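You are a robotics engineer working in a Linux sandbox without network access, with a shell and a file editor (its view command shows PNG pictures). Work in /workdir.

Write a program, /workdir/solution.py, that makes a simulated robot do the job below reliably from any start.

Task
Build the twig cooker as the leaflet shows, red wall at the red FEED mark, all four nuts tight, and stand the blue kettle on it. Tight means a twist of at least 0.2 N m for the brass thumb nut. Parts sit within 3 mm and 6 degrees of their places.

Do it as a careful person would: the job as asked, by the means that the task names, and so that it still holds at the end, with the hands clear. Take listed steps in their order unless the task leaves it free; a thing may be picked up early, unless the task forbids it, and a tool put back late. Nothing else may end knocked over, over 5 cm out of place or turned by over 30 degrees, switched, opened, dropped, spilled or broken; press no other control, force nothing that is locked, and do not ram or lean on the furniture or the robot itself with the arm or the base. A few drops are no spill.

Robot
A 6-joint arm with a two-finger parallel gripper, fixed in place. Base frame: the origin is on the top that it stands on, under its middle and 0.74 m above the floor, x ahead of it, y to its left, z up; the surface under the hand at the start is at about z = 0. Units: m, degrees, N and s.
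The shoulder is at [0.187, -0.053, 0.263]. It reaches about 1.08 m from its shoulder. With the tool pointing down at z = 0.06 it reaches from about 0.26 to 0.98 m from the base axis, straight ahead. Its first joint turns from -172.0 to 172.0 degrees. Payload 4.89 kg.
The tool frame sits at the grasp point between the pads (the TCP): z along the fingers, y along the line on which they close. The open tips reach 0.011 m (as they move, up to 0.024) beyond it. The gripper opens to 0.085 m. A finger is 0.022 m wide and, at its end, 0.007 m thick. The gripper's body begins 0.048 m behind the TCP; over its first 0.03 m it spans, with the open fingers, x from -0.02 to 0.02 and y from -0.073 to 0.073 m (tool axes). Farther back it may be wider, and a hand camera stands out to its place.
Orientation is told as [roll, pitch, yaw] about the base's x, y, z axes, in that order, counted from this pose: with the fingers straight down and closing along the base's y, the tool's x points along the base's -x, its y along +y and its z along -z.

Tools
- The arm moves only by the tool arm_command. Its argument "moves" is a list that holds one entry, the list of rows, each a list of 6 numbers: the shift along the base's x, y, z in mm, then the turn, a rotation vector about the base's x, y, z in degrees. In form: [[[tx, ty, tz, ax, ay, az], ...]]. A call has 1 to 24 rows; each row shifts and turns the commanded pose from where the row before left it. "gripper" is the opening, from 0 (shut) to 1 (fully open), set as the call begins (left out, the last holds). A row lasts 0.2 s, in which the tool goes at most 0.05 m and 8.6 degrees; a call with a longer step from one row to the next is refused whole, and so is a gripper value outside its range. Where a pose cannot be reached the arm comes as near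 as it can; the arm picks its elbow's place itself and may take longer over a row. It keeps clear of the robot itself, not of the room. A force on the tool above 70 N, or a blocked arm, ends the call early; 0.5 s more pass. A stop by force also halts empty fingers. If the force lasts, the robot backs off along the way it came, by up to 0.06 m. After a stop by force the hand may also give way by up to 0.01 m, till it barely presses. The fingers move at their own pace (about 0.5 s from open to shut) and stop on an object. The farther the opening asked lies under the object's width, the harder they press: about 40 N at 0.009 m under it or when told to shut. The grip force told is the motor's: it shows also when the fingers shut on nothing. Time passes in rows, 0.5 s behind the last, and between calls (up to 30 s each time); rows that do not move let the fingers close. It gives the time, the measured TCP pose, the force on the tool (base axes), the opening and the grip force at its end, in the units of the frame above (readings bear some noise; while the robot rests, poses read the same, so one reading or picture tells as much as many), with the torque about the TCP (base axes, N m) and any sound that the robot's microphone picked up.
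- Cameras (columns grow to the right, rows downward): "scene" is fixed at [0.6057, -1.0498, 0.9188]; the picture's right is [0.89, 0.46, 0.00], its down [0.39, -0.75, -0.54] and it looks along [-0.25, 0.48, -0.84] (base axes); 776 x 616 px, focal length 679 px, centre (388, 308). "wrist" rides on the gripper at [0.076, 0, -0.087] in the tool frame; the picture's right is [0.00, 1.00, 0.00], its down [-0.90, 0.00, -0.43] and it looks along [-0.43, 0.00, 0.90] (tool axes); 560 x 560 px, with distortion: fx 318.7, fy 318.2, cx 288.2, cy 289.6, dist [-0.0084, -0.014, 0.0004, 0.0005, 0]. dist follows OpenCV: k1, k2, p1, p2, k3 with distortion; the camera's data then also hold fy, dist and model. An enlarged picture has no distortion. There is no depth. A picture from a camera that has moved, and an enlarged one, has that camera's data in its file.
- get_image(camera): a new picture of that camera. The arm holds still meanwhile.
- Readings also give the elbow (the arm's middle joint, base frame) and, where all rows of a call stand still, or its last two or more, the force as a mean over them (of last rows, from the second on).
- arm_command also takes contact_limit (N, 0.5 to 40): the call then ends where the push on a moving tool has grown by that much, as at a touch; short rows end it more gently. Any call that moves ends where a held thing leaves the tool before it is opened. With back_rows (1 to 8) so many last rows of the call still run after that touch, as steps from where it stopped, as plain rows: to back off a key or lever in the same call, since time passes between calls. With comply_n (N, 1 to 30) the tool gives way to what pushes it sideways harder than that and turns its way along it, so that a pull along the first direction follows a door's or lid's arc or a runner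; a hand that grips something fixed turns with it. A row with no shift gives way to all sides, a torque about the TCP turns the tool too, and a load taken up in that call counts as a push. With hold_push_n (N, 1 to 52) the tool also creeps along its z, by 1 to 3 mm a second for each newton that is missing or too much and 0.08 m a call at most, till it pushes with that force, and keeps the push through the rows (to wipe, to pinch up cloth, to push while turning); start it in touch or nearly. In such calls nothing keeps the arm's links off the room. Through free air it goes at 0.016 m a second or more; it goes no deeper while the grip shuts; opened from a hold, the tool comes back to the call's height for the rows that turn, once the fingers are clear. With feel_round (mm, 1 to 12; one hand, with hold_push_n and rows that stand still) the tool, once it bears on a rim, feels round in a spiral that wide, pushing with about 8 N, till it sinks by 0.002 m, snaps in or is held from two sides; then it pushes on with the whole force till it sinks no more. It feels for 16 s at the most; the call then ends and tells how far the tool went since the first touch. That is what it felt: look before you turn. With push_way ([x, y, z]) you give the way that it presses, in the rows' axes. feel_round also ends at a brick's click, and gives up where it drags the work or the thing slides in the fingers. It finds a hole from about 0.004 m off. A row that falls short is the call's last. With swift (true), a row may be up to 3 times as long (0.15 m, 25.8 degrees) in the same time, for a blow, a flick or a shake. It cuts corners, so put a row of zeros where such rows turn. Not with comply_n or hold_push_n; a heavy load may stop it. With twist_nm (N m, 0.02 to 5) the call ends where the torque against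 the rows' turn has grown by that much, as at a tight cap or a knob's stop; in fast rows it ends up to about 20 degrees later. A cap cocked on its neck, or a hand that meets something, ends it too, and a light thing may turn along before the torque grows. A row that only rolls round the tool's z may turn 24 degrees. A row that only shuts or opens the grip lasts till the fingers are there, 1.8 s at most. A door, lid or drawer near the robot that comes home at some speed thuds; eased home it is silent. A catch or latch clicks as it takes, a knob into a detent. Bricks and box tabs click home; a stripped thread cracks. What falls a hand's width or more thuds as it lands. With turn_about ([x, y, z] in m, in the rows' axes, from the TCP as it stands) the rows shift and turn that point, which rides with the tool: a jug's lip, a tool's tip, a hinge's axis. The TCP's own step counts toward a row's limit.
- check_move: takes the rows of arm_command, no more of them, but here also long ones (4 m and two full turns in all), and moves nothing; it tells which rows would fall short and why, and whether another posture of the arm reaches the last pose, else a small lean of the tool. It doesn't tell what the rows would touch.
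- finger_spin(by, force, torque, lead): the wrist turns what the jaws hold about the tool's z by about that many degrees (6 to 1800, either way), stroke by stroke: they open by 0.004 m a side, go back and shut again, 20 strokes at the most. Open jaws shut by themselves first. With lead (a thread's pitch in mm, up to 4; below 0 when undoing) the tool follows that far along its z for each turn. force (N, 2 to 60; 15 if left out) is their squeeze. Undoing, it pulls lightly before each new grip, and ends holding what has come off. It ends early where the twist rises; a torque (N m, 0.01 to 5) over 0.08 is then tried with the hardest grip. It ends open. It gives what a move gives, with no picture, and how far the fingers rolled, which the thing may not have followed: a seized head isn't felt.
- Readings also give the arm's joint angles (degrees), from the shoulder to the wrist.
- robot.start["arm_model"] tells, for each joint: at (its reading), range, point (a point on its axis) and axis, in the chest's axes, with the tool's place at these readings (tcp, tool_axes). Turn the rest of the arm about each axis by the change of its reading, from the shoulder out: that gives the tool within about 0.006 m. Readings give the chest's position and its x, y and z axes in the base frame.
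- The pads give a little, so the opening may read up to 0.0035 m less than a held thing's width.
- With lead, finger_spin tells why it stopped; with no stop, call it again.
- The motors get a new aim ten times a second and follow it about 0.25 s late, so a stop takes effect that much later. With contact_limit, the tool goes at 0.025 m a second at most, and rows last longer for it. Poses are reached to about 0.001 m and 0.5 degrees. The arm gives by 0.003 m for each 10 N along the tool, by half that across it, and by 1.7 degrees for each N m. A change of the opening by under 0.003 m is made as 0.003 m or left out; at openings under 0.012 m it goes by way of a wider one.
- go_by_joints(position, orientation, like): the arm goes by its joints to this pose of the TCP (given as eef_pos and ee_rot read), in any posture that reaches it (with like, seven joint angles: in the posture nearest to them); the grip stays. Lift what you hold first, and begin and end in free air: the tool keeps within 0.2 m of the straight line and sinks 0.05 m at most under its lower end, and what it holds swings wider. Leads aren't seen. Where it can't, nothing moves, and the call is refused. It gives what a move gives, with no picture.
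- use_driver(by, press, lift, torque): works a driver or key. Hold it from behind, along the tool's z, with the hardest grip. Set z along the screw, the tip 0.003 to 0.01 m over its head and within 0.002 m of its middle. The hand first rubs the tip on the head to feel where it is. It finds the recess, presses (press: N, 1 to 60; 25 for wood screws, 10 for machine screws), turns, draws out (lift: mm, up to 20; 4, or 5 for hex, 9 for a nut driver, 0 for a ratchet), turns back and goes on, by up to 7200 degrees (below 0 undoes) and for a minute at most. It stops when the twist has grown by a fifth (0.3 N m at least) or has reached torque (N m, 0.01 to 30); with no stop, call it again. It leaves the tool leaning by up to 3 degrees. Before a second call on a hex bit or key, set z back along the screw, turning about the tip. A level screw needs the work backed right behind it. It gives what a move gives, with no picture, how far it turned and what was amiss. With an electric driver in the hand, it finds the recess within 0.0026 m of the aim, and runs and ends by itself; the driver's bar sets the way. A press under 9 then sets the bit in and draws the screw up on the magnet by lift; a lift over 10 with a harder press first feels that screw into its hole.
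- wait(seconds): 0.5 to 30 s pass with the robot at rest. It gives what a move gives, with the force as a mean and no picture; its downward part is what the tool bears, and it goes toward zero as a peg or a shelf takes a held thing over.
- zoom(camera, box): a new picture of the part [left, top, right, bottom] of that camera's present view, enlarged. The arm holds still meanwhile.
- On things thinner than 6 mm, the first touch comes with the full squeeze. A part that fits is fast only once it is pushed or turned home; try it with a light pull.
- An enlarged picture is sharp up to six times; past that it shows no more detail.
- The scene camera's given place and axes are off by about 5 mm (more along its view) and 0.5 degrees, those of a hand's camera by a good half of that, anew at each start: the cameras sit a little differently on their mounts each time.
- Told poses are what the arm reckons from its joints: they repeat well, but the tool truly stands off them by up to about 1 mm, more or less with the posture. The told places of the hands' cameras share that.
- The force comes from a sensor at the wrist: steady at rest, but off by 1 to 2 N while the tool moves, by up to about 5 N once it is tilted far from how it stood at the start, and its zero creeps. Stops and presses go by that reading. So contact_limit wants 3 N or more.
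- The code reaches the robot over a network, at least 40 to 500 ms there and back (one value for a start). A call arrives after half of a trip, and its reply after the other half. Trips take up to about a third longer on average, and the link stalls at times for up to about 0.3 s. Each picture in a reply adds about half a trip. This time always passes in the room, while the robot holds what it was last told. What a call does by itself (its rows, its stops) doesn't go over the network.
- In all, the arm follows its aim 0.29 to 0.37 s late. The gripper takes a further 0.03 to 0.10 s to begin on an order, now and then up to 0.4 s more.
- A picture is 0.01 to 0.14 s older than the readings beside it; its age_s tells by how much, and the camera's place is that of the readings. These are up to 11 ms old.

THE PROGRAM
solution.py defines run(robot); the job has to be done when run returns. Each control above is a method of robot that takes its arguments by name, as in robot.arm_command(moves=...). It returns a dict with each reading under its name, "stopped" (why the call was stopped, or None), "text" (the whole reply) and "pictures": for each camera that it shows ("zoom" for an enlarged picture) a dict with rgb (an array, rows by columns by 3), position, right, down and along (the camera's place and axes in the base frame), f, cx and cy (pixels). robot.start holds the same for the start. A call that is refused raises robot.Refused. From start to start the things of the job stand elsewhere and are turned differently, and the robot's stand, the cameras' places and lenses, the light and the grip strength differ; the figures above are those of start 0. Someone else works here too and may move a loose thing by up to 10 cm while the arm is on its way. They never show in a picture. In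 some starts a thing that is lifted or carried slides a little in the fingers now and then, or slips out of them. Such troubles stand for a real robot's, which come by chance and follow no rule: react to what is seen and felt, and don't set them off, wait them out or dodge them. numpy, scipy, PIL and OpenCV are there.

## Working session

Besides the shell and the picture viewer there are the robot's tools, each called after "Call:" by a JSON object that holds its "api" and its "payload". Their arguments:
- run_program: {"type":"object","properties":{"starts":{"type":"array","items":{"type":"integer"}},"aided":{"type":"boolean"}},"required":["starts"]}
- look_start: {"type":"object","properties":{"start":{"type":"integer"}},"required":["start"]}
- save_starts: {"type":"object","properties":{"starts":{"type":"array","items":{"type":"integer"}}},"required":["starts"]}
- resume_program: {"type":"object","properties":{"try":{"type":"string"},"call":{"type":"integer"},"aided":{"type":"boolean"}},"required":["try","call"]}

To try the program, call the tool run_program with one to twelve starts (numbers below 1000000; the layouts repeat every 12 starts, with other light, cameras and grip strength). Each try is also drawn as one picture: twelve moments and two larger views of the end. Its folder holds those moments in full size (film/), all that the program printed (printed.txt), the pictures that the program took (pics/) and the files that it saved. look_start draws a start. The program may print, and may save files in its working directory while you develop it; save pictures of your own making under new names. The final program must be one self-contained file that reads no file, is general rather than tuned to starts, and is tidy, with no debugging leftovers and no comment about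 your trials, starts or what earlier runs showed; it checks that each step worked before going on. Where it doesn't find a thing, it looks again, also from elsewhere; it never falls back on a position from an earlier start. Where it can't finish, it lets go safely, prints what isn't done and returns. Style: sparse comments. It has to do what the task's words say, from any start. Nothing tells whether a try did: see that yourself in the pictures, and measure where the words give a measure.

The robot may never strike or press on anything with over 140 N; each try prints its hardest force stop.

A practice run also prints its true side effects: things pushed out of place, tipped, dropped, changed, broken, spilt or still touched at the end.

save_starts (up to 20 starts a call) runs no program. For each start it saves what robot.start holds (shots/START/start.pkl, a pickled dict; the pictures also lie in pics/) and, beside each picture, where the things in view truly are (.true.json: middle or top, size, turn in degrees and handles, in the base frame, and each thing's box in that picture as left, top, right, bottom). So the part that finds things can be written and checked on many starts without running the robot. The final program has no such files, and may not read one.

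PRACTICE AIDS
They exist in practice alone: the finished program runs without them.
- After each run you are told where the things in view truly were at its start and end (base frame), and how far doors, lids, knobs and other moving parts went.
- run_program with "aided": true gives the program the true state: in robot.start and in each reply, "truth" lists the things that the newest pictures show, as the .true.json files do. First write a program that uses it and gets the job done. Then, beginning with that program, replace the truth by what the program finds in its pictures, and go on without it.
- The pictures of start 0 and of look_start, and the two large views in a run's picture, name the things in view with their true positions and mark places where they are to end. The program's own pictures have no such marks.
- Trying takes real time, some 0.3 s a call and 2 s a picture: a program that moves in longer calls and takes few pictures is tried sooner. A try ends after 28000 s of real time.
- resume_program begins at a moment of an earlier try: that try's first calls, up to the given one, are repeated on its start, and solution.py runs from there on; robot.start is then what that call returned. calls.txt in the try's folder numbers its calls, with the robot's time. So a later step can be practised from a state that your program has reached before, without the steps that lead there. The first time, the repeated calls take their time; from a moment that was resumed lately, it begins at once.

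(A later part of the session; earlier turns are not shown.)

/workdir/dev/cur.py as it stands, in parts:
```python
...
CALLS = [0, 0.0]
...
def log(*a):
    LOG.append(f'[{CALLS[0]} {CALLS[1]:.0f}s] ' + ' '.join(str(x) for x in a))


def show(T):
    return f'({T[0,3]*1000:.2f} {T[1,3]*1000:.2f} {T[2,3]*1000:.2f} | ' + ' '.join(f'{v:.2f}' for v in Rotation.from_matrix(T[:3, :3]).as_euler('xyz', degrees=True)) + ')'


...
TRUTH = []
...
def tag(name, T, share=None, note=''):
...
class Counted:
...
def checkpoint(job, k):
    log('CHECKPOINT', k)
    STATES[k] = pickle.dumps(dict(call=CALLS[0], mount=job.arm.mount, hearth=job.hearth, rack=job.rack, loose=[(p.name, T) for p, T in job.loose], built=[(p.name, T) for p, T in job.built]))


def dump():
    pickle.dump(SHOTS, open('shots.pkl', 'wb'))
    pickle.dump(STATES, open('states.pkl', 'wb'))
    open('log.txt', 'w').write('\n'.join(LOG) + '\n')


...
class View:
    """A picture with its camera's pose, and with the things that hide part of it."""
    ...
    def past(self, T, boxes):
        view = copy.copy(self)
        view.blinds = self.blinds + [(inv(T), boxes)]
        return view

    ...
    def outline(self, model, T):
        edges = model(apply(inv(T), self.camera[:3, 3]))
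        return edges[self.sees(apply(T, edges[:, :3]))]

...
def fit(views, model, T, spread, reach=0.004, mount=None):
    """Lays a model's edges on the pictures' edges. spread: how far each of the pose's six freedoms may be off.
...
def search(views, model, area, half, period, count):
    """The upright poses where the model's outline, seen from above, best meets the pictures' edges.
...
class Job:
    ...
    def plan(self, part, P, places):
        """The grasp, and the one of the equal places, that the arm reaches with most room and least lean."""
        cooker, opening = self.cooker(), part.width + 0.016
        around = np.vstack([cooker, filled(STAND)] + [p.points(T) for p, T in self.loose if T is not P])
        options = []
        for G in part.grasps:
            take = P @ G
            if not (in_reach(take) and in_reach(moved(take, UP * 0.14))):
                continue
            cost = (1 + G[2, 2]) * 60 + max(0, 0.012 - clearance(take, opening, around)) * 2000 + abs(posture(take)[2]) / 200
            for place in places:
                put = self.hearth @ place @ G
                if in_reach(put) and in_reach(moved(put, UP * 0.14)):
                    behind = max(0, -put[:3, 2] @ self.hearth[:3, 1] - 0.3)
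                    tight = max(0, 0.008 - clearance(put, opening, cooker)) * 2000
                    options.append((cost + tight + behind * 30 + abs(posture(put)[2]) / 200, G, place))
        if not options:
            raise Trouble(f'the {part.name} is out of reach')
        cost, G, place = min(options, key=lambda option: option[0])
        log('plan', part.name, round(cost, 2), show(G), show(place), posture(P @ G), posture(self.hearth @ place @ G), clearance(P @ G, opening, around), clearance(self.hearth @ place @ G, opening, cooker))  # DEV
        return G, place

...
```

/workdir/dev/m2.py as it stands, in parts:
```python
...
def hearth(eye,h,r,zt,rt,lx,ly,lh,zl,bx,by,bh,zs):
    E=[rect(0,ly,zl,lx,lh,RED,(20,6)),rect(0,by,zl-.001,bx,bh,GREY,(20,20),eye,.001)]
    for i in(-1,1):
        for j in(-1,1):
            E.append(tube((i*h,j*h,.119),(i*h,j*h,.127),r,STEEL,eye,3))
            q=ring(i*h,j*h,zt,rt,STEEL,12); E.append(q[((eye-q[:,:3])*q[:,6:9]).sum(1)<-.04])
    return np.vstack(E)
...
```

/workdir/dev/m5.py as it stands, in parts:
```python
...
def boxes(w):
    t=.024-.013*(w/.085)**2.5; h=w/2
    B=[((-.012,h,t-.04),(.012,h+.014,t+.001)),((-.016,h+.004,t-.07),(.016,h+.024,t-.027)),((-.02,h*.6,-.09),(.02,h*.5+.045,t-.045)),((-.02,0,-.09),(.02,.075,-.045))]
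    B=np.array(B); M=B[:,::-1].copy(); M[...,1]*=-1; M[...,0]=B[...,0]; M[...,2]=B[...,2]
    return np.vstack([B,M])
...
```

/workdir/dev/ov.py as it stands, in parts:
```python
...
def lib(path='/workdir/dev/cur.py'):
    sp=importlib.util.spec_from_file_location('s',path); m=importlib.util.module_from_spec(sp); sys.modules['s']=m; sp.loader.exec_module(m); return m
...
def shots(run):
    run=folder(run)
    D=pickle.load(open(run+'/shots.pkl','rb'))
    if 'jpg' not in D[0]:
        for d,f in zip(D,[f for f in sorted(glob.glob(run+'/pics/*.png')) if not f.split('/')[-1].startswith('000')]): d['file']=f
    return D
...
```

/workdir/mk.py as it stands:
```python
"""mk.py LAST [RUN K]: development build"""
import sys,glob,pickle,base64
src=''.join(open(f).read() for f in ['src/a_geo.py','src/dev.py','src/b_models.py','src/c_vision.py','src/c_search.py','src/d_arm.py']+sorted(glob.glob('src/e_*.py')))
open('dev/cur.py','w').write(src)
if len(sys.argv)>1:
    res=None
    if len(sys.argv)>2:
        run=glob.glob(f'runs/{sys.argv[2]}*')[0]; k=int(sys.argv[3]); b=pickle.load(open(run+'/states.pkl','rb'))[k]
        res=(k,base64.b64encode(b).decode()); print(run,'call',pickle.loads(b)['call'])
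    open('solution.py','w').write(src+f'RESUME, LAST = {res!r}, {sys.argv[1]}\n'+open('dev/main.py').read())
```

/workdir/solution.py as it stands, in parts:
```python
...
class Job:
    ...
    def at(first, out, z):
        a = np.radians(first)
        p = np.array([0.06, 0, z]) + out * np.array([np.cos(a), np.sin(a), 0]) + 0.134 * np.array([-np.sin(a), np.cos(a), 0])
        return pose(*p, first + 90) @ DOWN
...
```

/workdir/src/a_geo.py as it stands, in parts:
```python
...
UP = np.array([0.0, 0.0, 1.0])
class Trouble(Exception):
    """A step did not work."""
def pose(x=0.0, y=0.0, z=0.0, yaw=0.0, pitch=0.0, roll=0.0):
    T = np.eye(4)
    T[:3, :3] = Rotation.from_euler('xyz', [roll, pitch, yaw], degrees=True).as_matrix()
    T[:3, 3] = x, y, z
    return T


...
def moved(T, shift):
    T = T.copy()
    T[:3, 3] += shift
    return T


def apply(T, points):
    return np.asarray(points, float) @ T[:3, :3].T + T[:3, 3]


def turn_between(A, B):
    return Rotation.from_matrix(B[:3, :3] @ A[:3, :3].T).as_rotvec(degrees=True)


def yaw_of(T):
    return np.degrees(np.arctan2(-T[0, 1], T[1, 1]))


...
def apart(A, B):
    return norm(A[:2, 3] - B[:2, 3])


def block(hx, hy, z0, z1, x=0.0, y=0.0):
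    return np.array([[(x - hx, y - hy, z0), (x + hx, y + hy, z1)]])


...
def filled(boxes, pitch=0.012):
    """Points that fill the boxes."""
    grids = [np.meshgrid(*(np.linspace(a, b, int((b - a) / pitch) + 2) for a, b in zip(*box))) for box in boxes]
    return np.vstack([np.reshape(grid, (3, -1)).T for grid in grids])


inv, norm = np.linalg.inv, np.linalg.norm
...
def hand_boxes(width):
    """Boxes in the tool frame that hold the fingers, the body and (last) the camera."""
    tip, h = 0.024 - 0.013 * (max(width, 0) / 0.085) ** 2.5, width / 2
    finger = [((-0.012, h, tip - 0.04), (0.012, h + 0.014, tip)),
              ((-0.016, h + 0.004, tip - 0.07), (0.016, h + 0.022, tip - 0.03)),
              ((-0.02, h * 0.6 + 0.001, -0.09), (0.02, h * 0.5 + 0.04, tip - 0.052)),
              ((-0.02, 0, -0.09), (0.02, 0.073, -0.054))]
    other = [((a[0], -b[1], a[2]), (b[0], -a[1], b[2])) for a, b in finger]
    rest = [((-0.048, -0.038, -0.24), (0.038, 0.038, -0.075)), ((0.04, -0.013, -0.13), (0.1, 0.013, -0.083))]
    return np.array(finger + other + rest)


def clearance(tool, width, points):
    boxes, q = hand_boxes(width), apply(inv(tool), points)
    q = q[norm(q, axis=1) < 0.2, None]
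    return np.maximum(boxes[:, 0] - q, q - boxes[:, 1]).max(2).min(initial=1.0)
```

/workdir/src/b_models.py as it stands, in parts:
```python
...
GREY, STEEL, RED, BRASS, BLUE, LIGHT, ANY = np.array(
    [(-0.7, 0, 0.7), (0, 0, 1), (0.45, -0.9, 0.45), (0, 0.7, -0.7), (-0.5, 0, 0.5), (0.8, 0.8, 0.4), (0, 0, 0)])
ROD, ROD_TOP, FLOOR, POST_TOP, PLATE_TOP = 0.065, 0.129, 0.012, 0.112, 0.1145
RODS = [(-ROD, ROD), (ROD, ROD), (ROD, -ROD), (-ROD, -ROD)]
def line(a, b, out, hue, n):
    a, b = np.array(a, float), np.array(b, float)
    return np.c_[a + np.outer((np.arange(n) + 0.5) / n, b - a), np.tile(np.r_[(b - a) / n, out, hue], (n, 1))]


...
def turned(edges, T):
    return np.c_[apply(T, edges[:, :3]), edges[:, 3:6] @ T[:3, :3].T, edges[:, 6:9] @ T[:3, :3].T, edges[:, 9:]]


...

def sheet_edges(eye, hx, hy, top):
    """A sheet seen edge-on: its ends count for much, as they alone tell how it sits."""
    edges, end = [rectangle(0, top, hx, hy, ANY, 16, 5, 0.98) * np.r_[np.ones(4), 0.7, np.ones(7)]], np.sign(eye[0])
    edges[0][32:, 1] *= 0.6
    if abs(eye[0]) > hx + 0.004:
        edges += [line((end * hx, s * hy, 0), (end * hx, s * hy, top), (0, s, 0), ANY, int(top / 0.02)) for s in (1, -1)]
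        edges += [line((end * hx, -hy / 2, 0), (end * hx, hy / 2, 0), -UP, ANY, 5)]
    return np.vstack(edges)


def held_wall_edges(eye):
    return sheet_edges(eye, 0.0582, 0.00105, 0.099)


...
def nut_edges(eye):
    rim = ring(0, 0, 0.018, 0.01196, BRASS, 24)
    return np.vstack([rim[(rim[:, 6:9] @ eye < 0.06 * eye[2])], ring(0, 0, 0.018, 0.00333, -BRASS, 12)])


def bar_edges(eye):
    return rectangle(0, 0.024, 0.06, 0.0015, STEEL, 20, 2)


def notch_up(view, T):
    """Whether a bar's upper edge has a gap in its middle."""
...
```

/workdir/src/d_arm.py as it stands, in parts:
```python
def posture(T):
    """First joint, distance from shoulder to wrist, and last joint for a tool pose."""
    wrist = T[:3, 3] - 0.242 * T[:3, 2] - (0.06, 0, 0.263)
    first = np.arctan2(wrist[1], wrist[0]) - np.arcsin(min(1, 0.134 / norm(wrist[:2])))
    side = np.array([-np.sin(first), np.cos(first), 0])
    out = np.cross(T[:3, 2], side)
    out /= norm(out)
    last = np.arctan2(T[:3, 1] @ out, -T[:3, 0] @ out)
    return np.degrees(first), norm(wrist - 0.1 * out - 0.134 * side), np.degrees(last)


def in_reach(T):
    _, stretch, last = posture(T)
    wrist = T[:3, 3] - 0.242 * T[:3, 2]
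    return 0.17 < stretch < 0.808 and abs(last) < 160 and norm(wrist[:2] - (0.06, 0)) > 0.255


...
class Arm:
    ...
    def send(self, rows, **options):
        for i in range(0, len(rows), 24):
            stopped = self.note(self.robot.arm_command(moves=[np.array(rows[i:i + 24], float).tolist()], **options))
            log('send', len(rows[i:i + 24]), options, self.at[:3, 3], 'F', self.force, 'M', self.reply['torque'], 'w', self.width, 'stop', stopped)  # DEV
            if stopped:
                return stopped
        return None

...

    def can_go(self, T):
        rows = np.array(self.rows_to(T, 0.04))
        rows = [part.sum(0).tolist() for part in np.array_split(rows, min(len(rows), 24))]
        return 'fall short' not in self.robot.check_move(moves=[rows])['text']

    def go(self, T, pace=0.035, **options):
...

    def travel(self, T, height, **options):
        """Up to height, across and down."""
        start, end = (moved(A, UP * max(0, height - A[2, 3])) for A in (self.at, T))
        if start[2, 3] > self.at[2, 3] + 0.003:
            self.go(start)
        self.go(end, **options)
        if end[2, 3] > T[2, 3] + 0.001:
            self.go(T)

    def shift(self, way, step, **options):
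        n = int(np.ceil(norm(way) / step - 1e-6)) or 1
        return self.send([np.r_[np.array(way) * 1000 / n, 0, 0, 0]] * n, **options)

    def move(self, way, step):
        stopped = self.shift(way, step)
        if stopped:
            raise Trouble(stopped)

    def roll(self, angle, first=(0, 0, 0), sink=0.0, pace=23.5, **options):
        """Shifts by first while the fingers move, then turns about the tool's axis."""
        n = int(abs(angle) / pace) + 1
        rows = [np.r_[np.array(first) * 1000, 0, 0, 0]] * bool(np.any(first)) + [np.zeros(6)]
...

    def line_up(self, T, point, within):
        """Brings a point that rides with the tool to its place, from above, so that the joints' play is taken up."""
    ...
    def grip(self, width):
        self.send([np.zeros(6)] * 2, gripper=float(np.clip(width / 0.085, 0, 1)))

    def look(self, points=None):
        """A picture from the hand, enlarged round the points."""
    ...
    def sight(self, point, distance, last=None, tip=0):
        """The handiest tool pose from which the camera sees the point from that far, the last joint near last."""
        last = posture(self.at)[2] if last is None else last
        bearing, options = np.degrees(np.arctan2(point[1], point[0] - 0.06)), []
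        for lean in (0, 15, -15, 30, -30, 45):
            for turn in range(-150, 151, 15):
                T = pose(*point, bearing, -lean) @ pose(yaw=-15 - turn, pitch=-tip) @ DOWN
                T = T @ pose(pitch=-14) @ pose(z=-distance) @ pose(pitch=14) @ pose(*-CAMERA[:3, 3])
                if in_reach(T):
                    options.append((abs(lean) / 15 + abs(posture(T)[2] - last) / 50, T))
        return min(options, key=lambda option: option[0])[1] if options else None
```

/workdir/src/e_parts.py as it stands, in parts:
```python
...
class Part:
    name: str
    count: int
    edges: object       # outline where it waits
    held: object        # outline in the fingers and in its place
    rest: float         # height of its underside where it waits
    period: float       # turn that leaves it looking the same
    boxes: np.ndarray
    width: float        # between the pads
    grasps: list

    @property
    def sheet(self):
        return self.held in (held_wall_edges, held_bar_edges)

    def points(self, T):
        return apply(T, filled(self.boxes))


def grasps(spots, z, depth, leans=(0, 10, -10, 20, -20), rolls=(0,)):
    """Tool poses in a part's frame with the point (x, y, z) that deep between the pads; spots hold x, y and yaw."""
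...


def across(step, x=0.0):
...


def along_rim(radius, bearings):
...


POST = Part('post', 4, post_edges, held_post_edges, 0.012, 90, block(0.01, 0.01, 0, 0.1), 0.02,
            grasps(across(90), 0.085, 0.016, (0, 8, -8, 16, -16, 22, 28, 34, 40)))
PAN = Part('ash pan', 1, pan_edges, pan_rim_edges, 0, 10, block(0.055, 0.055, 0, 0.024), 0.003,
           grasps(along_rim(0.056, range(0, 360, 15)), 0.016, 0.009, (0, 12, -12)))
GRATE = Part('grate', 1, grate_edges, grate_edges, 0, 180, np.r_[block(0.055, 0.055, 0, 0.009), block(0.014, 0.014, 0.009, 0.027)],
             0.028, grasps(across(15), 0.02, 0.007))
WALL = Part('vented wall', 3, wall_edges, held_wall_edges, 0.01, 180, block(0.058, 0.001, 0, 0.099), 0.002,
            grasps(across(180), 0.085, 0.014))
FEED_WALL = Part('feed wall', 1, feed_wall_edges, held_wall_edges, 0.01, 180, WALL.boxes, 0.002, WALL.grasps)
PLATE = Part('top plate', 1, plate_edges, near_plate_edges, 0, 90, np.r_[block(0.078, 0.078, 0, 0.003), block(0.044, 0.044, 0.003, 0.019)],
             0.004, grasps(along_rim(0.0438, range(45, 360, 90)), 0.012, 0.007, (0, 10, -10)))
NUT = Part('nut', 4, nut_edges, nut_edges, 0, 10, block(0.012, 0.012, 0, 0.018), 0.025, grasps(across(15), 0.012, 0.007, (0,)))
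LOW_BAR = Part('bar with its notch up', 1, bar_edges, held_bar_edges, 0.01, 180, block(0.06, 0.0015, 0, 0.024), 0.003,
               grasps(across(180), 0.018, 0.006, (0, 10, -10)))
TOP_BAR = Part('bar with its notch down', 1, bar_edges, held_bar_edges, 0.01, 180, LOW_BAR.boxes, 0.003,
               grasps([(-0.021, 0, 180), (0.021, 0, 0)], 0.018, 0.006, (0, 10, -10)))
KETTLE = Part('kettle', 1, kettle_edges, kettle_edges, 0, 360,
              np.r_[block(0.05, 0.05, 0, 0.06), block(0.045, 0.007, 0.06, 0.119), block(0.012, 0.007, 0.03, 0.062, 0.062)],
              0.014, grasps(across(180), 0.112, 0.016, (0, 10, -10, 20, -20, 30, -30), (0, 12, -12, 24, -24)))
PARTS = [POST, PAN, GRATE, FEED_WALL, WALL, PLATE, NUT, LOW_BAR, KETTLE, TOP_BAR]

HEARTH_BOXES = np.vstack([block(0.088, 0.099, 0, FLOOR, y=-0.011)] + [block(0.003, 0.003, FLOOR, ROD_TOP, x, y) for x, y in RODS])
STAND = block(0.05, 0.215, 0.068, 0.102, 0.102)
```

```bash
cd /workdir && cp -r src src_v2 && python - <<'E'
import re
def sub(f,a,b):
    s=open(f).read(); assert s.count(a)==1,(f,a,s.count(a)); open(f,'w').write(s.replace(a,b))
sub('src/a_geo.py',"rest = [((-0.048, -0.038, -0.24)","rest = [((-0.056, -0.038, -0.24)")
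s=open('src/b_models.py').read()
a=s.index('def sheet_edges'); b=s.index('def held_wall_edges')
s=s[:a]+'''def sheet_edges(eye, hx, hy, top):
    """A sheet seen edge-on."""
    edges, end = [line((-hx * 0.9, s * hy, top), (hx * 0.9, s * hy, top), (0, s, 0), ANY, 20) for s in (1, -1)], np.sign(eye[0]) * hx
    if abs(eye[0]) > hx + 0.004:
        edges += [line((end, s * hy, 0), (end, s * hy, top), (0, s, 0), ANY, int(top / 0.02)) for s in (1, -1)]
    return np.vstack(edges)


'''+s[b:]
s=s.replace('''def bar_edges(eye):''','''def screwed_edges(eye):
    """The cooker with its nuts on, in the hearth's frame."""
    return np.vstack([turned(nut_edges(eye - (x, y, PLATE_TOP)), pose(x, y, PLATE_TOP)) for x, y in RODS])


def bar_edges(eye):''')
open('src/b_models.py','w').write(s)

f='src/d_arm.py'
sub(f,'''    _, stretch, last = posture(T)
    wrist = T[:3, 3] - 0.242 * T[:3, 2]
    return 0.17 < stretch < 0.808 and abs(last) < 160 and norm(wrist[:2] - (0.06, 0)) > 0.255''','''    first, stretch, last = posture(T)
    wrist = T[:3, 3] - 0.242 * T[:3, 2]
    return first > MAST and 0.17 < stretch < 0.808 and abs(last) < 160 and norm(wrist[:2] - (0.06, 0)) > 0.255''')
sub(f,'def posture(T):','''MAST = -106.5  # past this angle of the first joint the forearm may meet the mast on the robot's stand


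def posture(T):''')
s=open(f).read()
a=s.index('    def can_go'); b=s.index('    def go(')
s=s[:a]+s[b:]
open(f,'w').write(s)
sub(f,'''    def travel(self, T, height, **options):''','''    def rise(self, height):
        """Goes up, and swings away from the mast."""
        while True:
            self.move(UP * max(0, height - self.at[2, 3]), 0.035)
            if posture(self.at)[0] > MAST + 3:
                return
            self.go(pose(0.06, yaw=3) @ pose(-0.06) @ self.at)

    def travel(self, T, height, **options):''')
sub(f,'''        return min(options, key=lambda option: option[0])[1] if options else None''','''        if not options:
            raise Trouble(f'the camera cannot be brought over {point.round(2)}')
        return min(options, key=lambda option: option[0])[1]''')

f='src/e_parts.py'
sub(f,'''    grasps: list

    @property
    def sheet(self):
        return self.held in (held_wall_edges, held_bar_edges)
''','''    grasps: list
    unseen: float = 0   # how far it may slide in the fingers without the camera telling

    def between(self, width):
        return abs(width - self.width) < 0.0015 + self.width / 8
''')
sub(f,"grasps(across(180), 0.085, 0.014))","grasps(across(180), 0.085, 0.014, (0, 10, -10, 20, -20, 30, -30)), 0.025)")
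sub(f,"0.002, WALL.grasps)","0.002, WALL.grasps, 0.025)")
sub(f,"             0.004, grasps(along_rim(0.0438","             0.0055, grasps(along_rim(0.0438")
sub(f,"block(0.012, 0.012, 0, 0.018), 0.025, grasps(across(15), 0.012, 0.007, (0,)))","""block(0.012, 0.012, 0, 0.0175), 0.025,
           grasps(across(15), 0.012, 0.007, (0,)) + grasps(across(30), 0.012, 0.005, (14, -14)) + grasps(across(30), 0.012, 0.002, (28, -28)))""")
sub(f,"grasps(across(180), 0.018, 0.006, (0, 10, -10)))","grasps(across(180), 0.018, 0.006, (0, 10, -10)), 0.013)")
sub(f,"(0.021, 0, 0)], 0.018, 0.006, (0, 10, -10)))","(0.021, 0, 0)], 0.018, 0.006, (0, 10, -10)), 0.013)")
sub(f,"PARTS = [POST, PAN, GRATE, FEED_WALL, WALL, PLATE, NUT, LOW_BAR, KETTLE, TOP_BAR]","""BARS = (TOP_BAR, LOW_BAR)
KINDS = [(POST,), (PAN,), (GRATE,), (FEED_WALL,), (WALL,), (PLATE,), (NUT,), BARS, (KETTLE,)]
PARTS = [part for kind in KINDS for part in kind]""")
sub(f,"STAND = block(0.05, 0.215, 0.068, 0.102, 0.102)\n","""STAND = block(0.05, 0.215, 0.068, 0.102, 0.102)  # the front of the robot's own stand

# The leaflet's steps: the part, its place in the hearth's frame (x, y, z, yaw), and how far over that it starts to go in.
STEPS = ([(POST, (x, y, FLOOR, 0), ROD_TOP - FLOOR) for x, y in RODS]
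         + [(PAN, (0, 0, FLOOR, 0), 0), (GRATE, (0, 0, FLOOR + 0.018, 0), 0.007)]
         + [(WALL, (x, y, FLOOR, yaw), 0.1) for x, y, yaw in ((0, ROD, 0), (-ROD, 0, 90), (ROD, 0, 90))]
         + [(FEED_WALL, (0, -ROD, FLOOR, 0), 0.1), (PLATE, (0, 0, POST_TOP, 0), ROD_TOP - POST_TOP)]
         + [(NUT, (x, y, PLATE_TOP, 0), ROD_TOP - PLATE_TOP) for x, y in RODS]
         + [(LOW_BAR, (0, 0, 0.1225, 0), 0.008), (TOP_BAR, (0, 0, 0.1225, 90), 0.024), (KETTLE, (0, 0, 0.1465, 0), 0)])
""")
E
cat > src/e_z_job.py <<'E'
# How far a pose may be off: x, y, z in metres, then the turns about them in degrees.
ON_TABLE = (0.005, 0.005, 0.0005, 0.01, 0.01, 3)
IN_PLACE = (0.0015, 0.0015, 0.002, 0.3, 0.3, 1.5)
IN_HAND = (0.0015, 0.0006, 0.002, 1, 1.5, 0.3)
SHEET_IN_HAND = (0.0001, 0.0006, 0.005, 0.4, 0.01, 0.3)
SEEN = 0.5  # share of an outline that has to be met
THREAD, PITCH, SWING = 0.006, 0.001, 165  # a nut's way on its thread, its pitch, and half a stroke of the wrist


class Job:
    def __init__(self, robot):
        self.robot, self.arm = robot, Arm(robot)
        self.hearth = self.rack = None
        self.loose, self.built = [], []   # parts with their poses: in the base frame, and in the hearth's
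        self.part = self.hold = None      # what the fingers hold, and its pose in the tool frame
        self.origin = self.place = None   # where that was taken, and where in the hearth's frame it goes
        self.tried = []                   # the grasps of this step so far

    def count(self, part):
        return sum(p is part for p, _ in self.built)

    def forget(self, part):
        self.loose = [(p, T) for p, T in self.loose if p is not part]

    # Finding things

    def past_cooker(self, view, parts=PARTS):
        for part, place in self.built:
            if part in parts:
                view = view.past(self.hearth @ place, part.boxes)
        return view.past(self.arm.at @ self.hold, self.part.boxes) if self.part else view

    def landmarks(self):
        """The outline by which the cooker is known at this stage, and the parts that may hide it."""
        if self.count(TOP_BAR):
            return screwed_edges, BARS
        return (closed_edges, (NUT, LOW_BAR)) if self.count(PLATE) else (hearth_edges, PARTS)

    def spot_hearth(self):
        """Finds the hearth from afar, with a hint from the scene camera where its last place is no help."""
        arm, H = self.arm, self.hearth
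        model, period = (self.landmarks()[0], 90) if self.count(PLATE) else (base_edges, 360)
        for tries, last in enumerate((0, 70, -70, 0, 110, -110)):
            if self.hearth is None or tries > 2:
                scene = View(self.robot.get_image(camera='scene')['pictures']['scene'])
                H = search([scene], base_edges, np.eye(4), (1, 1), 360, 1)[0][0]
            arm.travel(arm.sight(H[:3, 3] + UP * 0.04, 0.48 if self.part else 0.42, last), 0.38)
            view = self.past_cooker(arm.look(), [POST] * (not self.count(PLATE)))
            T, share = fit([view], model, search([view], model, H, (0.15, 0.15), period, 1)[0][0], ON_TABLE, 0.006)
            tag(model.__name__, T, share, 'spot hearth')  # DEV
            if share > SEEN:
                self.hearth = T
                return
        raise Trouble('the hearth is not to be found')

    def measure_hearth(self):
        """Measures the bare hearth from several sides, and with it how the hand's camera sits."""
        arm, side = self.arm, np.sign(posture(self.arm.at)[2]) or 1
        self.spot_hearth()
        views, H = [], self.hearth
        for last, distance, tip in ((0, 0.42, 0), (100, 0.3, 0), (100, 0.27, 20), (0, 0.25, 0), (-100, 0.27, 20), (-100, 0.33, -15)):
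            arm.travel(arm.sight(H[:3, 3] + UP * 0.04, distance, last * side, tip), 0)
            views.append(arm.look(apply(H, filled(HEARTH_BOXES * 1.2, 1))))
        H, share, mount = fit(views, hearth_edges, H, (0.01, 0.01, 0.001, 0.05, 0.05, 3), 0.008, np.eye(4))
        tag('hearth', H, share, show(mount))  # DEV
        if share < 0.75:
            raise Trouble('the views of the hearth do not agree')
        self.hearth, arm.mount = H, mount

    def refit_hearth(self):
        """Whether the hearth is still about where it was; follows it if it has crept."""
        model, hiding = self.landmarks()
        view = self.past_cooker(self.arm.look(), hiding)
        if len(view.outline(model, self.hearth)) < 12:
            return True
        H, share = fit([view], model, self.hearth, (0.0015, 0.0015, 0.0002, 0.01, 0.01, 0.5), 0.003)
        tag(model.__name__, H, share, 'hearth ' + show(inv(self.hearth) @ H))  # DEV
        if share > SEEN:
            self.hearth = H
        return share > SEEN

    def spot(self, views, part, area, half, period, count):
        """The best places of a part in these pictures."""
        area, found, kept = pose(*area[:2, 3], part.rest, yaw_of(area)), [], []
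        for T, score in search(views, part.edges, area, half, period, count + 4):
            T, share = fit(views, part.edges, T, ON_TABLE, 0.006)
            found.append((share + score / 2, share, T))
        for _, share, T in sorted(found, key=lambda f: -f[0]):
            log('spot', part.name, show(T), round(share, 2), round(_, 2))  # DEV
            others = kept + [other for _, other in self.loose]
            if share > 0.65 and apart(T, self.hearth) > 0.095 and all(apart(T, other) > 0.02 for other in others):
                kept.append(T)
        return kept[:count]

    def survey(self, y, distance):
        """Finds all the parts that are still to be fitted."""
        arm, views, self.loose = self.arm, [], []
        for x in (0.38, 0.15, -0.15, -0.38):
            try:
                T = arm.sight(apply(self.hearth, (x, y, 0)), distance)
            except Trouble:
                continue
            arm.travel(T, 0.3)
            views.append(self.past_cooker(arm.look()))
        for kind in KINDS:
            wanted, found = [p for p in kind for _ in range(p.count - self.count(p))], []
            if wanted and self.rack is not None and kind in ((WALL,), BARS):
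                found = self.spot(views, kind[0], self.rack, (0.008, 0.3), 8, len(wanted))
            if len(found) < len(wanted):
                found = max(found, self.spot(views, kind[0], self.hearth, (0.65, 0.5), kind[0].period, len(wanted)), key=len)
            if found and kind[0] is FEED_WALL:
                self.rack = found[0]
            self.loose += zip(wanted, found)

    def nearest(self, part):
        for y, distance in ((-0.07, 0.47), (-0.2, 0.4), (0.1, 0.44)):
            if not any(p is part for p, _ in self.loose):
                self.survey(y, distance)
        waiting = [i for i, (p, _) in enumerate(self.loose) if p is part]
        if not waiting:
            raise Trouble(f'the {part.name} is not to be found')
        return min(waiting, key=lambda i: norm(self.loose[i][1][:2, 3]))

    def recheck(self, i, spread):
        """Looks whether a loose part is still there."""
        part, P = self.loose[i]
        view = self.arm.look(part.points(P))
        P, share = fit([view], part.edges if part.unseen or P[2, 3] < part.rest + 0.004 else part.held, P, spread, 1.3 * spread[0])
        tag(part.edges.__name__, P, share)  # DEV
        if share < SEEN:
            self.forget(part)
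            raise Trouble(f'the {part.name} is not where it was')
        self.loose[i] = part, P
        return P, view

    def refit_hold(self):
        """Measures how the part sits in the fingers, where it may have slid down; gives how far it has moved."""
        part, old, tool = self.part, self.hold, self.arm.at
        view = self.arm.look(np.vstack([part.points(moved(tool @ old, -UP * sink)) for sink in (0, 0.025)]))

        def in_tool(eye):
            return turned(part.held(apply(inv(old), eye)), old)

        def best(starts):
            fits = [fit([view], in_tool, T, SHEET_IN_HAND if part.unseen else IN_HAND) for T in starts]
            return max(fits, key=lambda f: f[1] - 3 * norm((f[0] - tool)[:3, 3]) - 0.01 * norm(turn_between(tool, f[0])))

        slid = [moved(tool, -UP * sink) for sink in np.arange(0, 0.026, 0.012 if part.unseen else 0.004)]
        T, share = best([T @ pose(y=y) for T in slid for y in (0, 0.001, -0.001)])
        if share < 0.7 and not part.unseen:
            log('first', share, show(inv(tool) @ T))  # DEV
            T, share = best([T @ pose(x, pitch=pitch) for T in [T] + slid[:5] for x in (0, 0.004, -0.004) for pitch in (0, 4, -4, 8, -8)])
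        hold = inv(tool) @ T @ old
        if part.unseen:
            hold[[0, 2], 3] = old[[0, 2], 3]
        tag(part.held.__name__, tool @ hold, share, 'in hand ' + show(inv(tool) @ T))  # DEV
        if share < SEEN:
            raise Trouble(f'the {part.name} is not in the fingers as it should be')
        self.hold = hold
        return norm((hold - old)[:3, 3])

    # Taking and carrying

    def plan(self, part, P, places):
        """The grasp, and the one of the equal places, that the arm reaches with most room and least lean."""
        cooker = np.vstack([apply(self.hearth, filled(HEARTH_BOXES))] + [p.points(self.hearth @ T) for p, T in self.built])
        around = np.vstack([cooker, filled(STAND)] + [p.points(T) for p, T in self.loose if T is not P])
        options, opening = [], part.width + 0.016
        for G in part.grasps:
            take = P @ G
            if not (in_reach(take) and in_reach(moved(take, UP * 0.14))):
                continue
            cost = (1 + G[2, 2]) * 60 + max(0, 0.012 - clearance(take, opening, around)) * 2000 + abs(posture(take)[2]) / 200
            cost += 10 * sum(apart(T, take) < 0.005 and norm(turn_between(T, take)) < 12 for T in self.tried)
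            for place in places:
                put = self.hearth @ place @ G
                if in_reach(put) and in_reach(moved(put, UP * 0.14)):
                    behind = max(0, -put[:3, 2] @ self.hearth[:3, 1] - 0.3)  # the leaflet stands there
                    tight = max(0, 0.008 - clearance(put, opening, cooker)) * 2000
                    options.append((cost + tight + behind * 30 + abs(posture(put)[2]) / 200, G, place))
        if not options:
            self.forget(part)
            raise Trouble(f'the {part.name} is out of reach')
        cost, G, place = min(options, key=lambda option: option[0])
        log('plan', part.name, round(cost, 2), show(G), show(place), np.round(posture(P @ G), 2), np.round(posture(self.hearth @ place @ G), 2), round(clearance(P @ G, opening, around), 4), round(clearance(self.hearth @ place @ G, opening, cooker), 4))  # DEV
        return G, place

    def safe_height(self, T):
        """The height of the tool, turned like T, at which hand and load pass over everything."""
        points, top = filled(hand_boxes(self.arm.width), 1), 0.175 if self.count(LOW_BAR) else 0.16
        if self.part:
            points = np.vstack([points, self.part.points(self.hold @ pose(z=-self.part.unseen))])
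        return top - min((points @ A[2, :3]).min() for A in (T, self.arm.at))

    def take(self, part, places):
        arm, i = self.arm, self.nearest(part)
        P = self.loose[i][1]
        G, self.place = self.plan(part, P, places)
        height = max(self.safe_height(P @ G), (P @ G)[2, 3] + 0.04)
        arm.travel(moved(P @ G, UP * (height - (P @ G)[2, 3])), height, gripper=(part.width + 0.016) / 0.085)
        P, view = self.recheck(i, ON_TABLE)
        if part is LOW_BAR and not notch_up(view, P):
            self.loose = [(BARS[p is TOP_BAR] if p in BARS else p, T) for p, T in self.loose]
            raise Trouble('this is the other bar')
        arm.go(moved(P @ G, UP * 0.03), 0.005, contact_limit=6)
        P, _ = self.recheck(i, ON_TABLE)
        self.tried.append(P @ G)
        arm.go(P @ G, 0.005, contact_limit=6)
        P, _ = self.recheck(i, (0.002, 0.002, 0.0005, 0.01, 0.01, 1))
        arm.grip(0)
        if not part.between(arm.width):
            raise Trouble(f'the fingers missed the {part.name}')
        log('hold vs nominal', show(inv(arm.at) @ P @ G), 'grip', arm.reply['gripper_force'], arm.width)  # DEV
        del self.loose[i], self.tried[-1]
        self.part, self.origin, self.hold = part, P, inv(G)
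        self.hold[0, 3] = (inv(arm.at) @ P)[0, 3]
        self.lift()

    def lift(self):
        """Lifts the part, first drawing it out if it stands under the robot's stand."""
        points = self.part.points(self.origin)
        out = STAND[0, 1, 0] + 0.012 - points[abs(points[:, 1]) < STAND[0, 1, 1] + 0.01, 0].min(initial=1)
        if out > 0:
            self.arm.move(UP * 0.004, 0.002)
            self.arm.move((out, 0, 0), 0.005)
            self.origin = moved(self.origin, (out, 0, 0))
        self.arm.move(UP * 0.04, 0.005)
        self.refit_hold()

    def let_go(self, part):
        arm = self.arm
        arm.grip(part.width + 0.016)
        self.part = None
        arm.go(moved(arm.at, UP * max(0.06, self.safe_height(arm.at) - arm.at[2, 3])))

    # Placing

    def tool_for(self, above):
        return moved(self.hearth @ self.place @ inv(self.hold), UP * above)

    def above(self):
        return (self.arm.at @ self.hold - self.hearth @ self.place)[2, 3]

    def aim(self, entry):
        arm, over = self.arm, entry + 0.005 + self.part.unseen
        for tries in range(2):
            if tries:
                self.spot_hearth()
            T = self.tool_for(over + 0.025)
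            arm.travel(T, self.safe_height(T))
            self.refit_hold()
            if self.refit_hearth():
                break
        if self.part is NUT:
            view = self.past_cooker(arm.look(apply(self.hearth @ self.place, filled(block(0.02, 0.02, 0, 0.05), 1))), [NUT])
            H, share = fit([view], rod_edges, self.hearth, (0.001, 0.001, 0.0002, 0.01, 0.01, 0.01), 0.002)
            tag('rod_edges', H, share, 'hearth ' + show(inv(self.hearth) @ H))  # DEV
            self.hearth = H if share > SEEN else self.hearth
        for _ in range(2):
            arm.line_up(self.tool_for(over), self.hold[:3, 3], 0.0003)
            if self.refit_hold() < 0.0012:
                break

    def lower(self, entry):
        """Lowers the part till it bears, feeling for the way in where it meets a rim. Tells whether it is surely home."""
        arm, part = self.arm, self.part
        seat = THREAD if part is NUT else 0
        stopped = arm.shift(-UP * (self.above() - max(entry - 0.008, seat)), 0.0008, contact_limit=4)
        for tries in range(3):
            if not stopped and self.above() > seat + 0.008 + part.unseen:
                stopped = arm.shift(-UP * (self.above() - seat - 0.004 - part.unseen), 0.004, contact_limit=8)
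            stopped = stopped or arm.shift(-UP * (self.above() - seat + 0.008), 0.001, contact_limit=6)
            log('bottom', show(inv(self.hearth) @ arm.at @ self.hold))  # DEV
            if not part.between(arm.width):
                raise Trouble(f'the {part.name} has left the fingers')
            if self.above() > seat + 0.0025:
                self.refit_hold()
            if self.above() < seat + max(0.0025, min(part.unseen, entry / 4)) or tries == 2:
                break
            arm.send([np.zeros(6)] * 3, hold_push_n=6, feel_round=2 if part.unseen else 3, push_way=[0, 0, -1])
            stopped = None
        if self.above() > seat + 0.0025 + part.unseen:
            raise Trouble(f'the {part.name} does not go in')
        return self.above() < seat + 0.0025

    def inspect(self, part, sure):
        """Where the part sits and whether that is its place. In doubt, it turns the camera to other sides."""
        arm, place, views = self.arm, self.hearth @ self.place, []
        model, middle = part.edges if part.unseen else part.held, (0, 0, part.boxes[0, 1, 2])
        seat, way = THREAD if part is NUT else 0, -np.sign(posture(arm.at)[2] + 1e-6)
        for tries in range(3):
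            if tries:
                arm.roll(70 * way, pace=8)
            views.append(self.past_cooker(arm.look(part.points(place))))
            starts = [moved(place, UP * (seat + up)) for up in ((0, 0.005, -0.005, 0.01) if tries else (0,))]
            T, share = max((fit(views, model, T, IN_PLACE) for T in starts), key=lambda f: f[1] - 10 * abs((f[0] - starts[0])[2, 3]))
            off = apply(T, middle) - apply(starts[0], middle)
            tag(model.__name__, T, share, 'placed ' + show(inv(place) @ T))  # DEV
            good = share > SEEN and norm(off[:2]) < 0.0025 and off[2] < 0.0035
            if good and (sure or tries):
                break
            log('NOTE second look')  # DEV
        return T if share > SEEN else None, good

    def screw(self, N):
        """Runs the nut down in strokes of the wrist, then tightens it."""
        arm, seat, opening = self.arm, self.hearth @ self.place, (NUT.width + 0.011) / 0.085
        T = pose(*N[:3, 3], yaw_of(arm.at)) @ NUT.grasps[0]
        arm.go(moved(T, UP * 0.03), gripper=opening)
        arm.go(T, 0.005, contact_limit=6)
        for _ in range(12):
            arm.roll(-SWING - posture(arm.at)[2], gripper=opening)
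            N, share = fit([arm.look(NUT.points(N))], nut_edges, N, (0.002, 0.002, 0.003, 0.01, 0.01, 0.01))
            tag('nut_edges', N, share, 'placed ' + show(inv(self.hearth) @ N) + ' tool ' + show(inv(arm.at) @ N))  # DEV
            if share < SEEN or apart(N, seat) > 0.004:
                raise Trouble('the nut is not on its rod')
            off = (N @ NUT.grasps[0] - arm.at)[:3, 3]
            stopped = arm.roll(2 * SWING, first=off * 0.7, sink=PITCH * SWING / 180, gripper=0, twist_nm=0.22)
            if stopped and N[2, 3] < seat[2, 3] + 0.002:
                break
        for twist in (0.3, 0.25, 0.22) if N[2, 3] < seat[2, 3] + 0.002 else ():
            arm.roll(-60 - posture(arm.at)[2], gripper=opening)
            if 'torque grew' in (arm.roll(60, pace=4, gripper=0, twist_nm=twist) or ''):
                self.let_go(NUT)
                return
        raise Trouble('the nut does not come tight')

    def accept(self, part, sure):
        """Checks the part in its place, and screws it down if it is a nut."""
        T, good = self.inspect(part, sure)
        self.loose = [(p, A) for p, A in self.loose if A is not self.origin]
        if not good:
            self.forget(part)
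            self.loose += [(part, T)] * (T is not None)
            self.place = None
            raise Trouble(f'the {part.name} is not in its place')
        if part is NUT:
            self.screw(T)
        self.built.append((part, self.place))

    def install(self, part, place, entry):
        if self.part is None and self.place is not None and apart(self.arm.at, self.hearth @ self.place) < 0.08:
            return self.accept(part, False)
        if self.part is None:
            self.take(part, [pose(*place) @ pose(yaw=turn) for turn in np.arange(0, 360, max(part.period, 30))])
        self.aim(entry)
        sure = self.lower(entry)
        self.let_go(part)
        self.accept(part, sure)

    # When a step does not work

    def back_off(self):
        arm = self.arm
        if self.part and not self.part.between(arm.width):
            self.loose.append((self.part, self.origin))
            self.part = None
        if not self.part and arm.reply['gripper_force'] > 5:
            arm.grip(arm.width + 0.016)
        arm.shift(UP * max(0.02, self.safe_height(arm.at) - arm.at[2, 3]), 0.01)

    def persist(self, action, *arguments):
        self.place, self.tried = None, []
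        for left in range(8, -1, -1):
            try:
                return action(*arguments)
            except (Trouble, self.robot.Refused) as trouble:
                log('TROUBLE', trouble)  # DEV
                print(f'{trouble}; trying again' if left else trouble)
                self.back_off()
                self.arm.look()  # DEV
                log('truth', [(t['name'], t['centre'], t['yaw'], t['tilt']) for t in TRUTH if t['tilt'] or arguments and arguments[0].name.split()[-1] in t['name']])  # DEV
                if len(self.tried) == 2 and not self.part:
                    self.loose = []
        raise Trouble('giving up')

    def withdraw(self):
        """Sets down what is still held where it was taken, and takes the hand clear."""
        arm = self.arm
        if self.part:
            T = moved(self.origin @ inv(self.hold), UP * 0.04)
            arm.travel(T, self.safe_height(T))
            arm.shift(-UP * 0.05, 0.001, contact_limit=5)
            self.let_go(self.part)
        arm.shift(UP * max(0, 0.38 - arm.at[2, 3]), 0.03)


E
cat > src/z_run.py <<'E'
def run(robot):
    job = Job(robot)
    try:
        job.arm.rise(0.38)
        job.persist(job.measure_hearth)
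        for step in STEPS:
            job.persist(job.install, *step)
        print('The cooker is built and the kettle stands on it.')
    except (Trouble, robot.Refused) as trouble:
        print(f'{trouble}. Not done:', ', '.join(part.name for part, _, _ in STEPS[len(job.built):]))
    try:
        job.withdraw()
    except (Trouble, robot.Refused) as trouble:
        print(f'Could not withdraw: {trouble}')
E
cat > dev/main.py <<'E'
def run(robot):
    import traceback
    robot = Counted(robot)
    try:
        job = Job(robot)
        first = 0
        if RESUME:
            first, s = RESUME[0], pickle.loads(base64.b64decode(RESUME[1]))
            by = {p.name: p for p in PARTS}
            CALLS[0], job.arm.mount, job.hearth = s['call'], s['mount'], s['hearth']
            job.rack = s.get('rack')
            job.loose, job.built = ([(by[n], T) for n, T in s[k]] for k in ('loose', 'built'))
        else:
            job.arm.rise(0.38)
            job.persist(job.measure_hearth)
        HACK(job)
        for k in range(first, LAST):
            checkpoint(job, k)
            job.persist(job.install, *STEPS[k])
        checkpoint(job, LAST)
    except Exception:
        log(traceback.format_exc())
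        print(traceback.format_exc()[-120:])
    try:
        job.withdraw()
        job.arm.look()
        log('END', show(job.hearth), [(t['name'], t['centre'], t['yaw'], t['tilt']) for t in TRUTH])
    except Exception:
        log(traceback.format_exc())
    dump()


def HACK(job):
    pass
E
python mk.py 18 && cat > dev/t7.py <<'E'
import sys,time; sys.path.insert(0,'/workdir/dev')
from ov import *
S=lib()
# held sheets: new fit against the logged one
out=[]
for run in sys.argv[1:]:
  D=shots(run); hold=None
  for k,d in enumerate(D):
    for m,T,sh in d['fits']:
        if m in('wall_edges','feed_wall_edges','bar_edges') and d['width']>0.01: G=S.inv(d['tool'])@T; new=True
        if m in('held_wall_edges','held_bar_edges'):
            part=S.WALL if 'wall' in m else S.LOW_BAR; tool=d['tool']; v=view(S,d)
            if new: hold=G.copy(); new=False
            old=hold
            f=lambda eye: S.turned(part.held(S.apply(S.inv(old),eye)),old)
            fits=[S.fit([v],f,S.moved(tool,-S.UP*s)@S.pose(y=y),S.SHEET_IN_HAND) for s in (0,.012,.024) for y in (0,.001,-.001)]
            A,share=max(fits,key=lambda f:f[1]-3*S.norm((f[0]-tool)[:3,3])-0.01*S.norm(S.turn_between(tool,f[0])))
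            hold=S.inv(tool)@A@old; dz=hold[2,3]-old[2,3]; hold[[0,2],3]=old[[0,2],3]
            L=S.inv(tool)@T
            out.append((part is S.WALL,share,(hold[1,3]-L[1,3])*1000,dz*1000,S.turn_between(hold,L)[2],(hold[1,3]-old[1,3])*1000))
o=np.array(out)
for w in (1,0):
    a=o[o[:,0]==w]; print(len(a),'share',np.percentile(a[:,1],[0,5,50]).round(2),'dy',np.percentile(abs(a[:,2]),[50,90,100]).round(2),'dz',np.percentile(a[:,3],[0,10,50,90,100]).round(1),'yaw',np.percentile(abs(a[:,4]),[50,90,100]).round(2),'step',np.percentile(abs(a[:,5]),[50,90,100]).round(2))
E
python dev/t7.py 012_start24 012_start25 012_start27 012_start29 012_start32 012_start33 012_start34
```

```text
98 share [0.82 0.85 0.97] dy [0.07 0.54 1.38] dz [-5.7 -0.6  1.8 10.1 13.1] yaw [0.02 0.13 0.26] step [0.38 1.08 1.67]
43 share [0.91 0.93 1.  ] dy [0.1  0.17 0.85] dz [-2.9 -1.3  1.   5.9 13.9] yaw [0.03 0.13 0.79] step [0.35 1.23 1.98]
```

```bash
cd /workdir && python - <<'E'
def sub(f,a,b):
    s=open(f).read(); assert s.count(a)==1,(f,a,s.count(a)); open(f,'w').write(s.replace(a,b))
f='src/e_z_job.py'
sub(f,"            if self.above() > seat + 0.0025:\n                self.refit_hold()","            if self.above() > seat + 0.0025 and not part.unseen:\n                self.refit_hold()")
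sub(f,"period, count + 4):","period, count + 4 + self.count(part)):")
sub(f,"view = self.past_cooker(arm.look(), [POST] * (not self.count(PLATE)))","view = self.past_cooker(arm.look(), ())")
E
python mk.py 18 && python -c "
import ast;ast.parse(open('solution.py').read())" && python -m pyflakes solution.py 2>/dev/null | head
```

```text
(no output)
```

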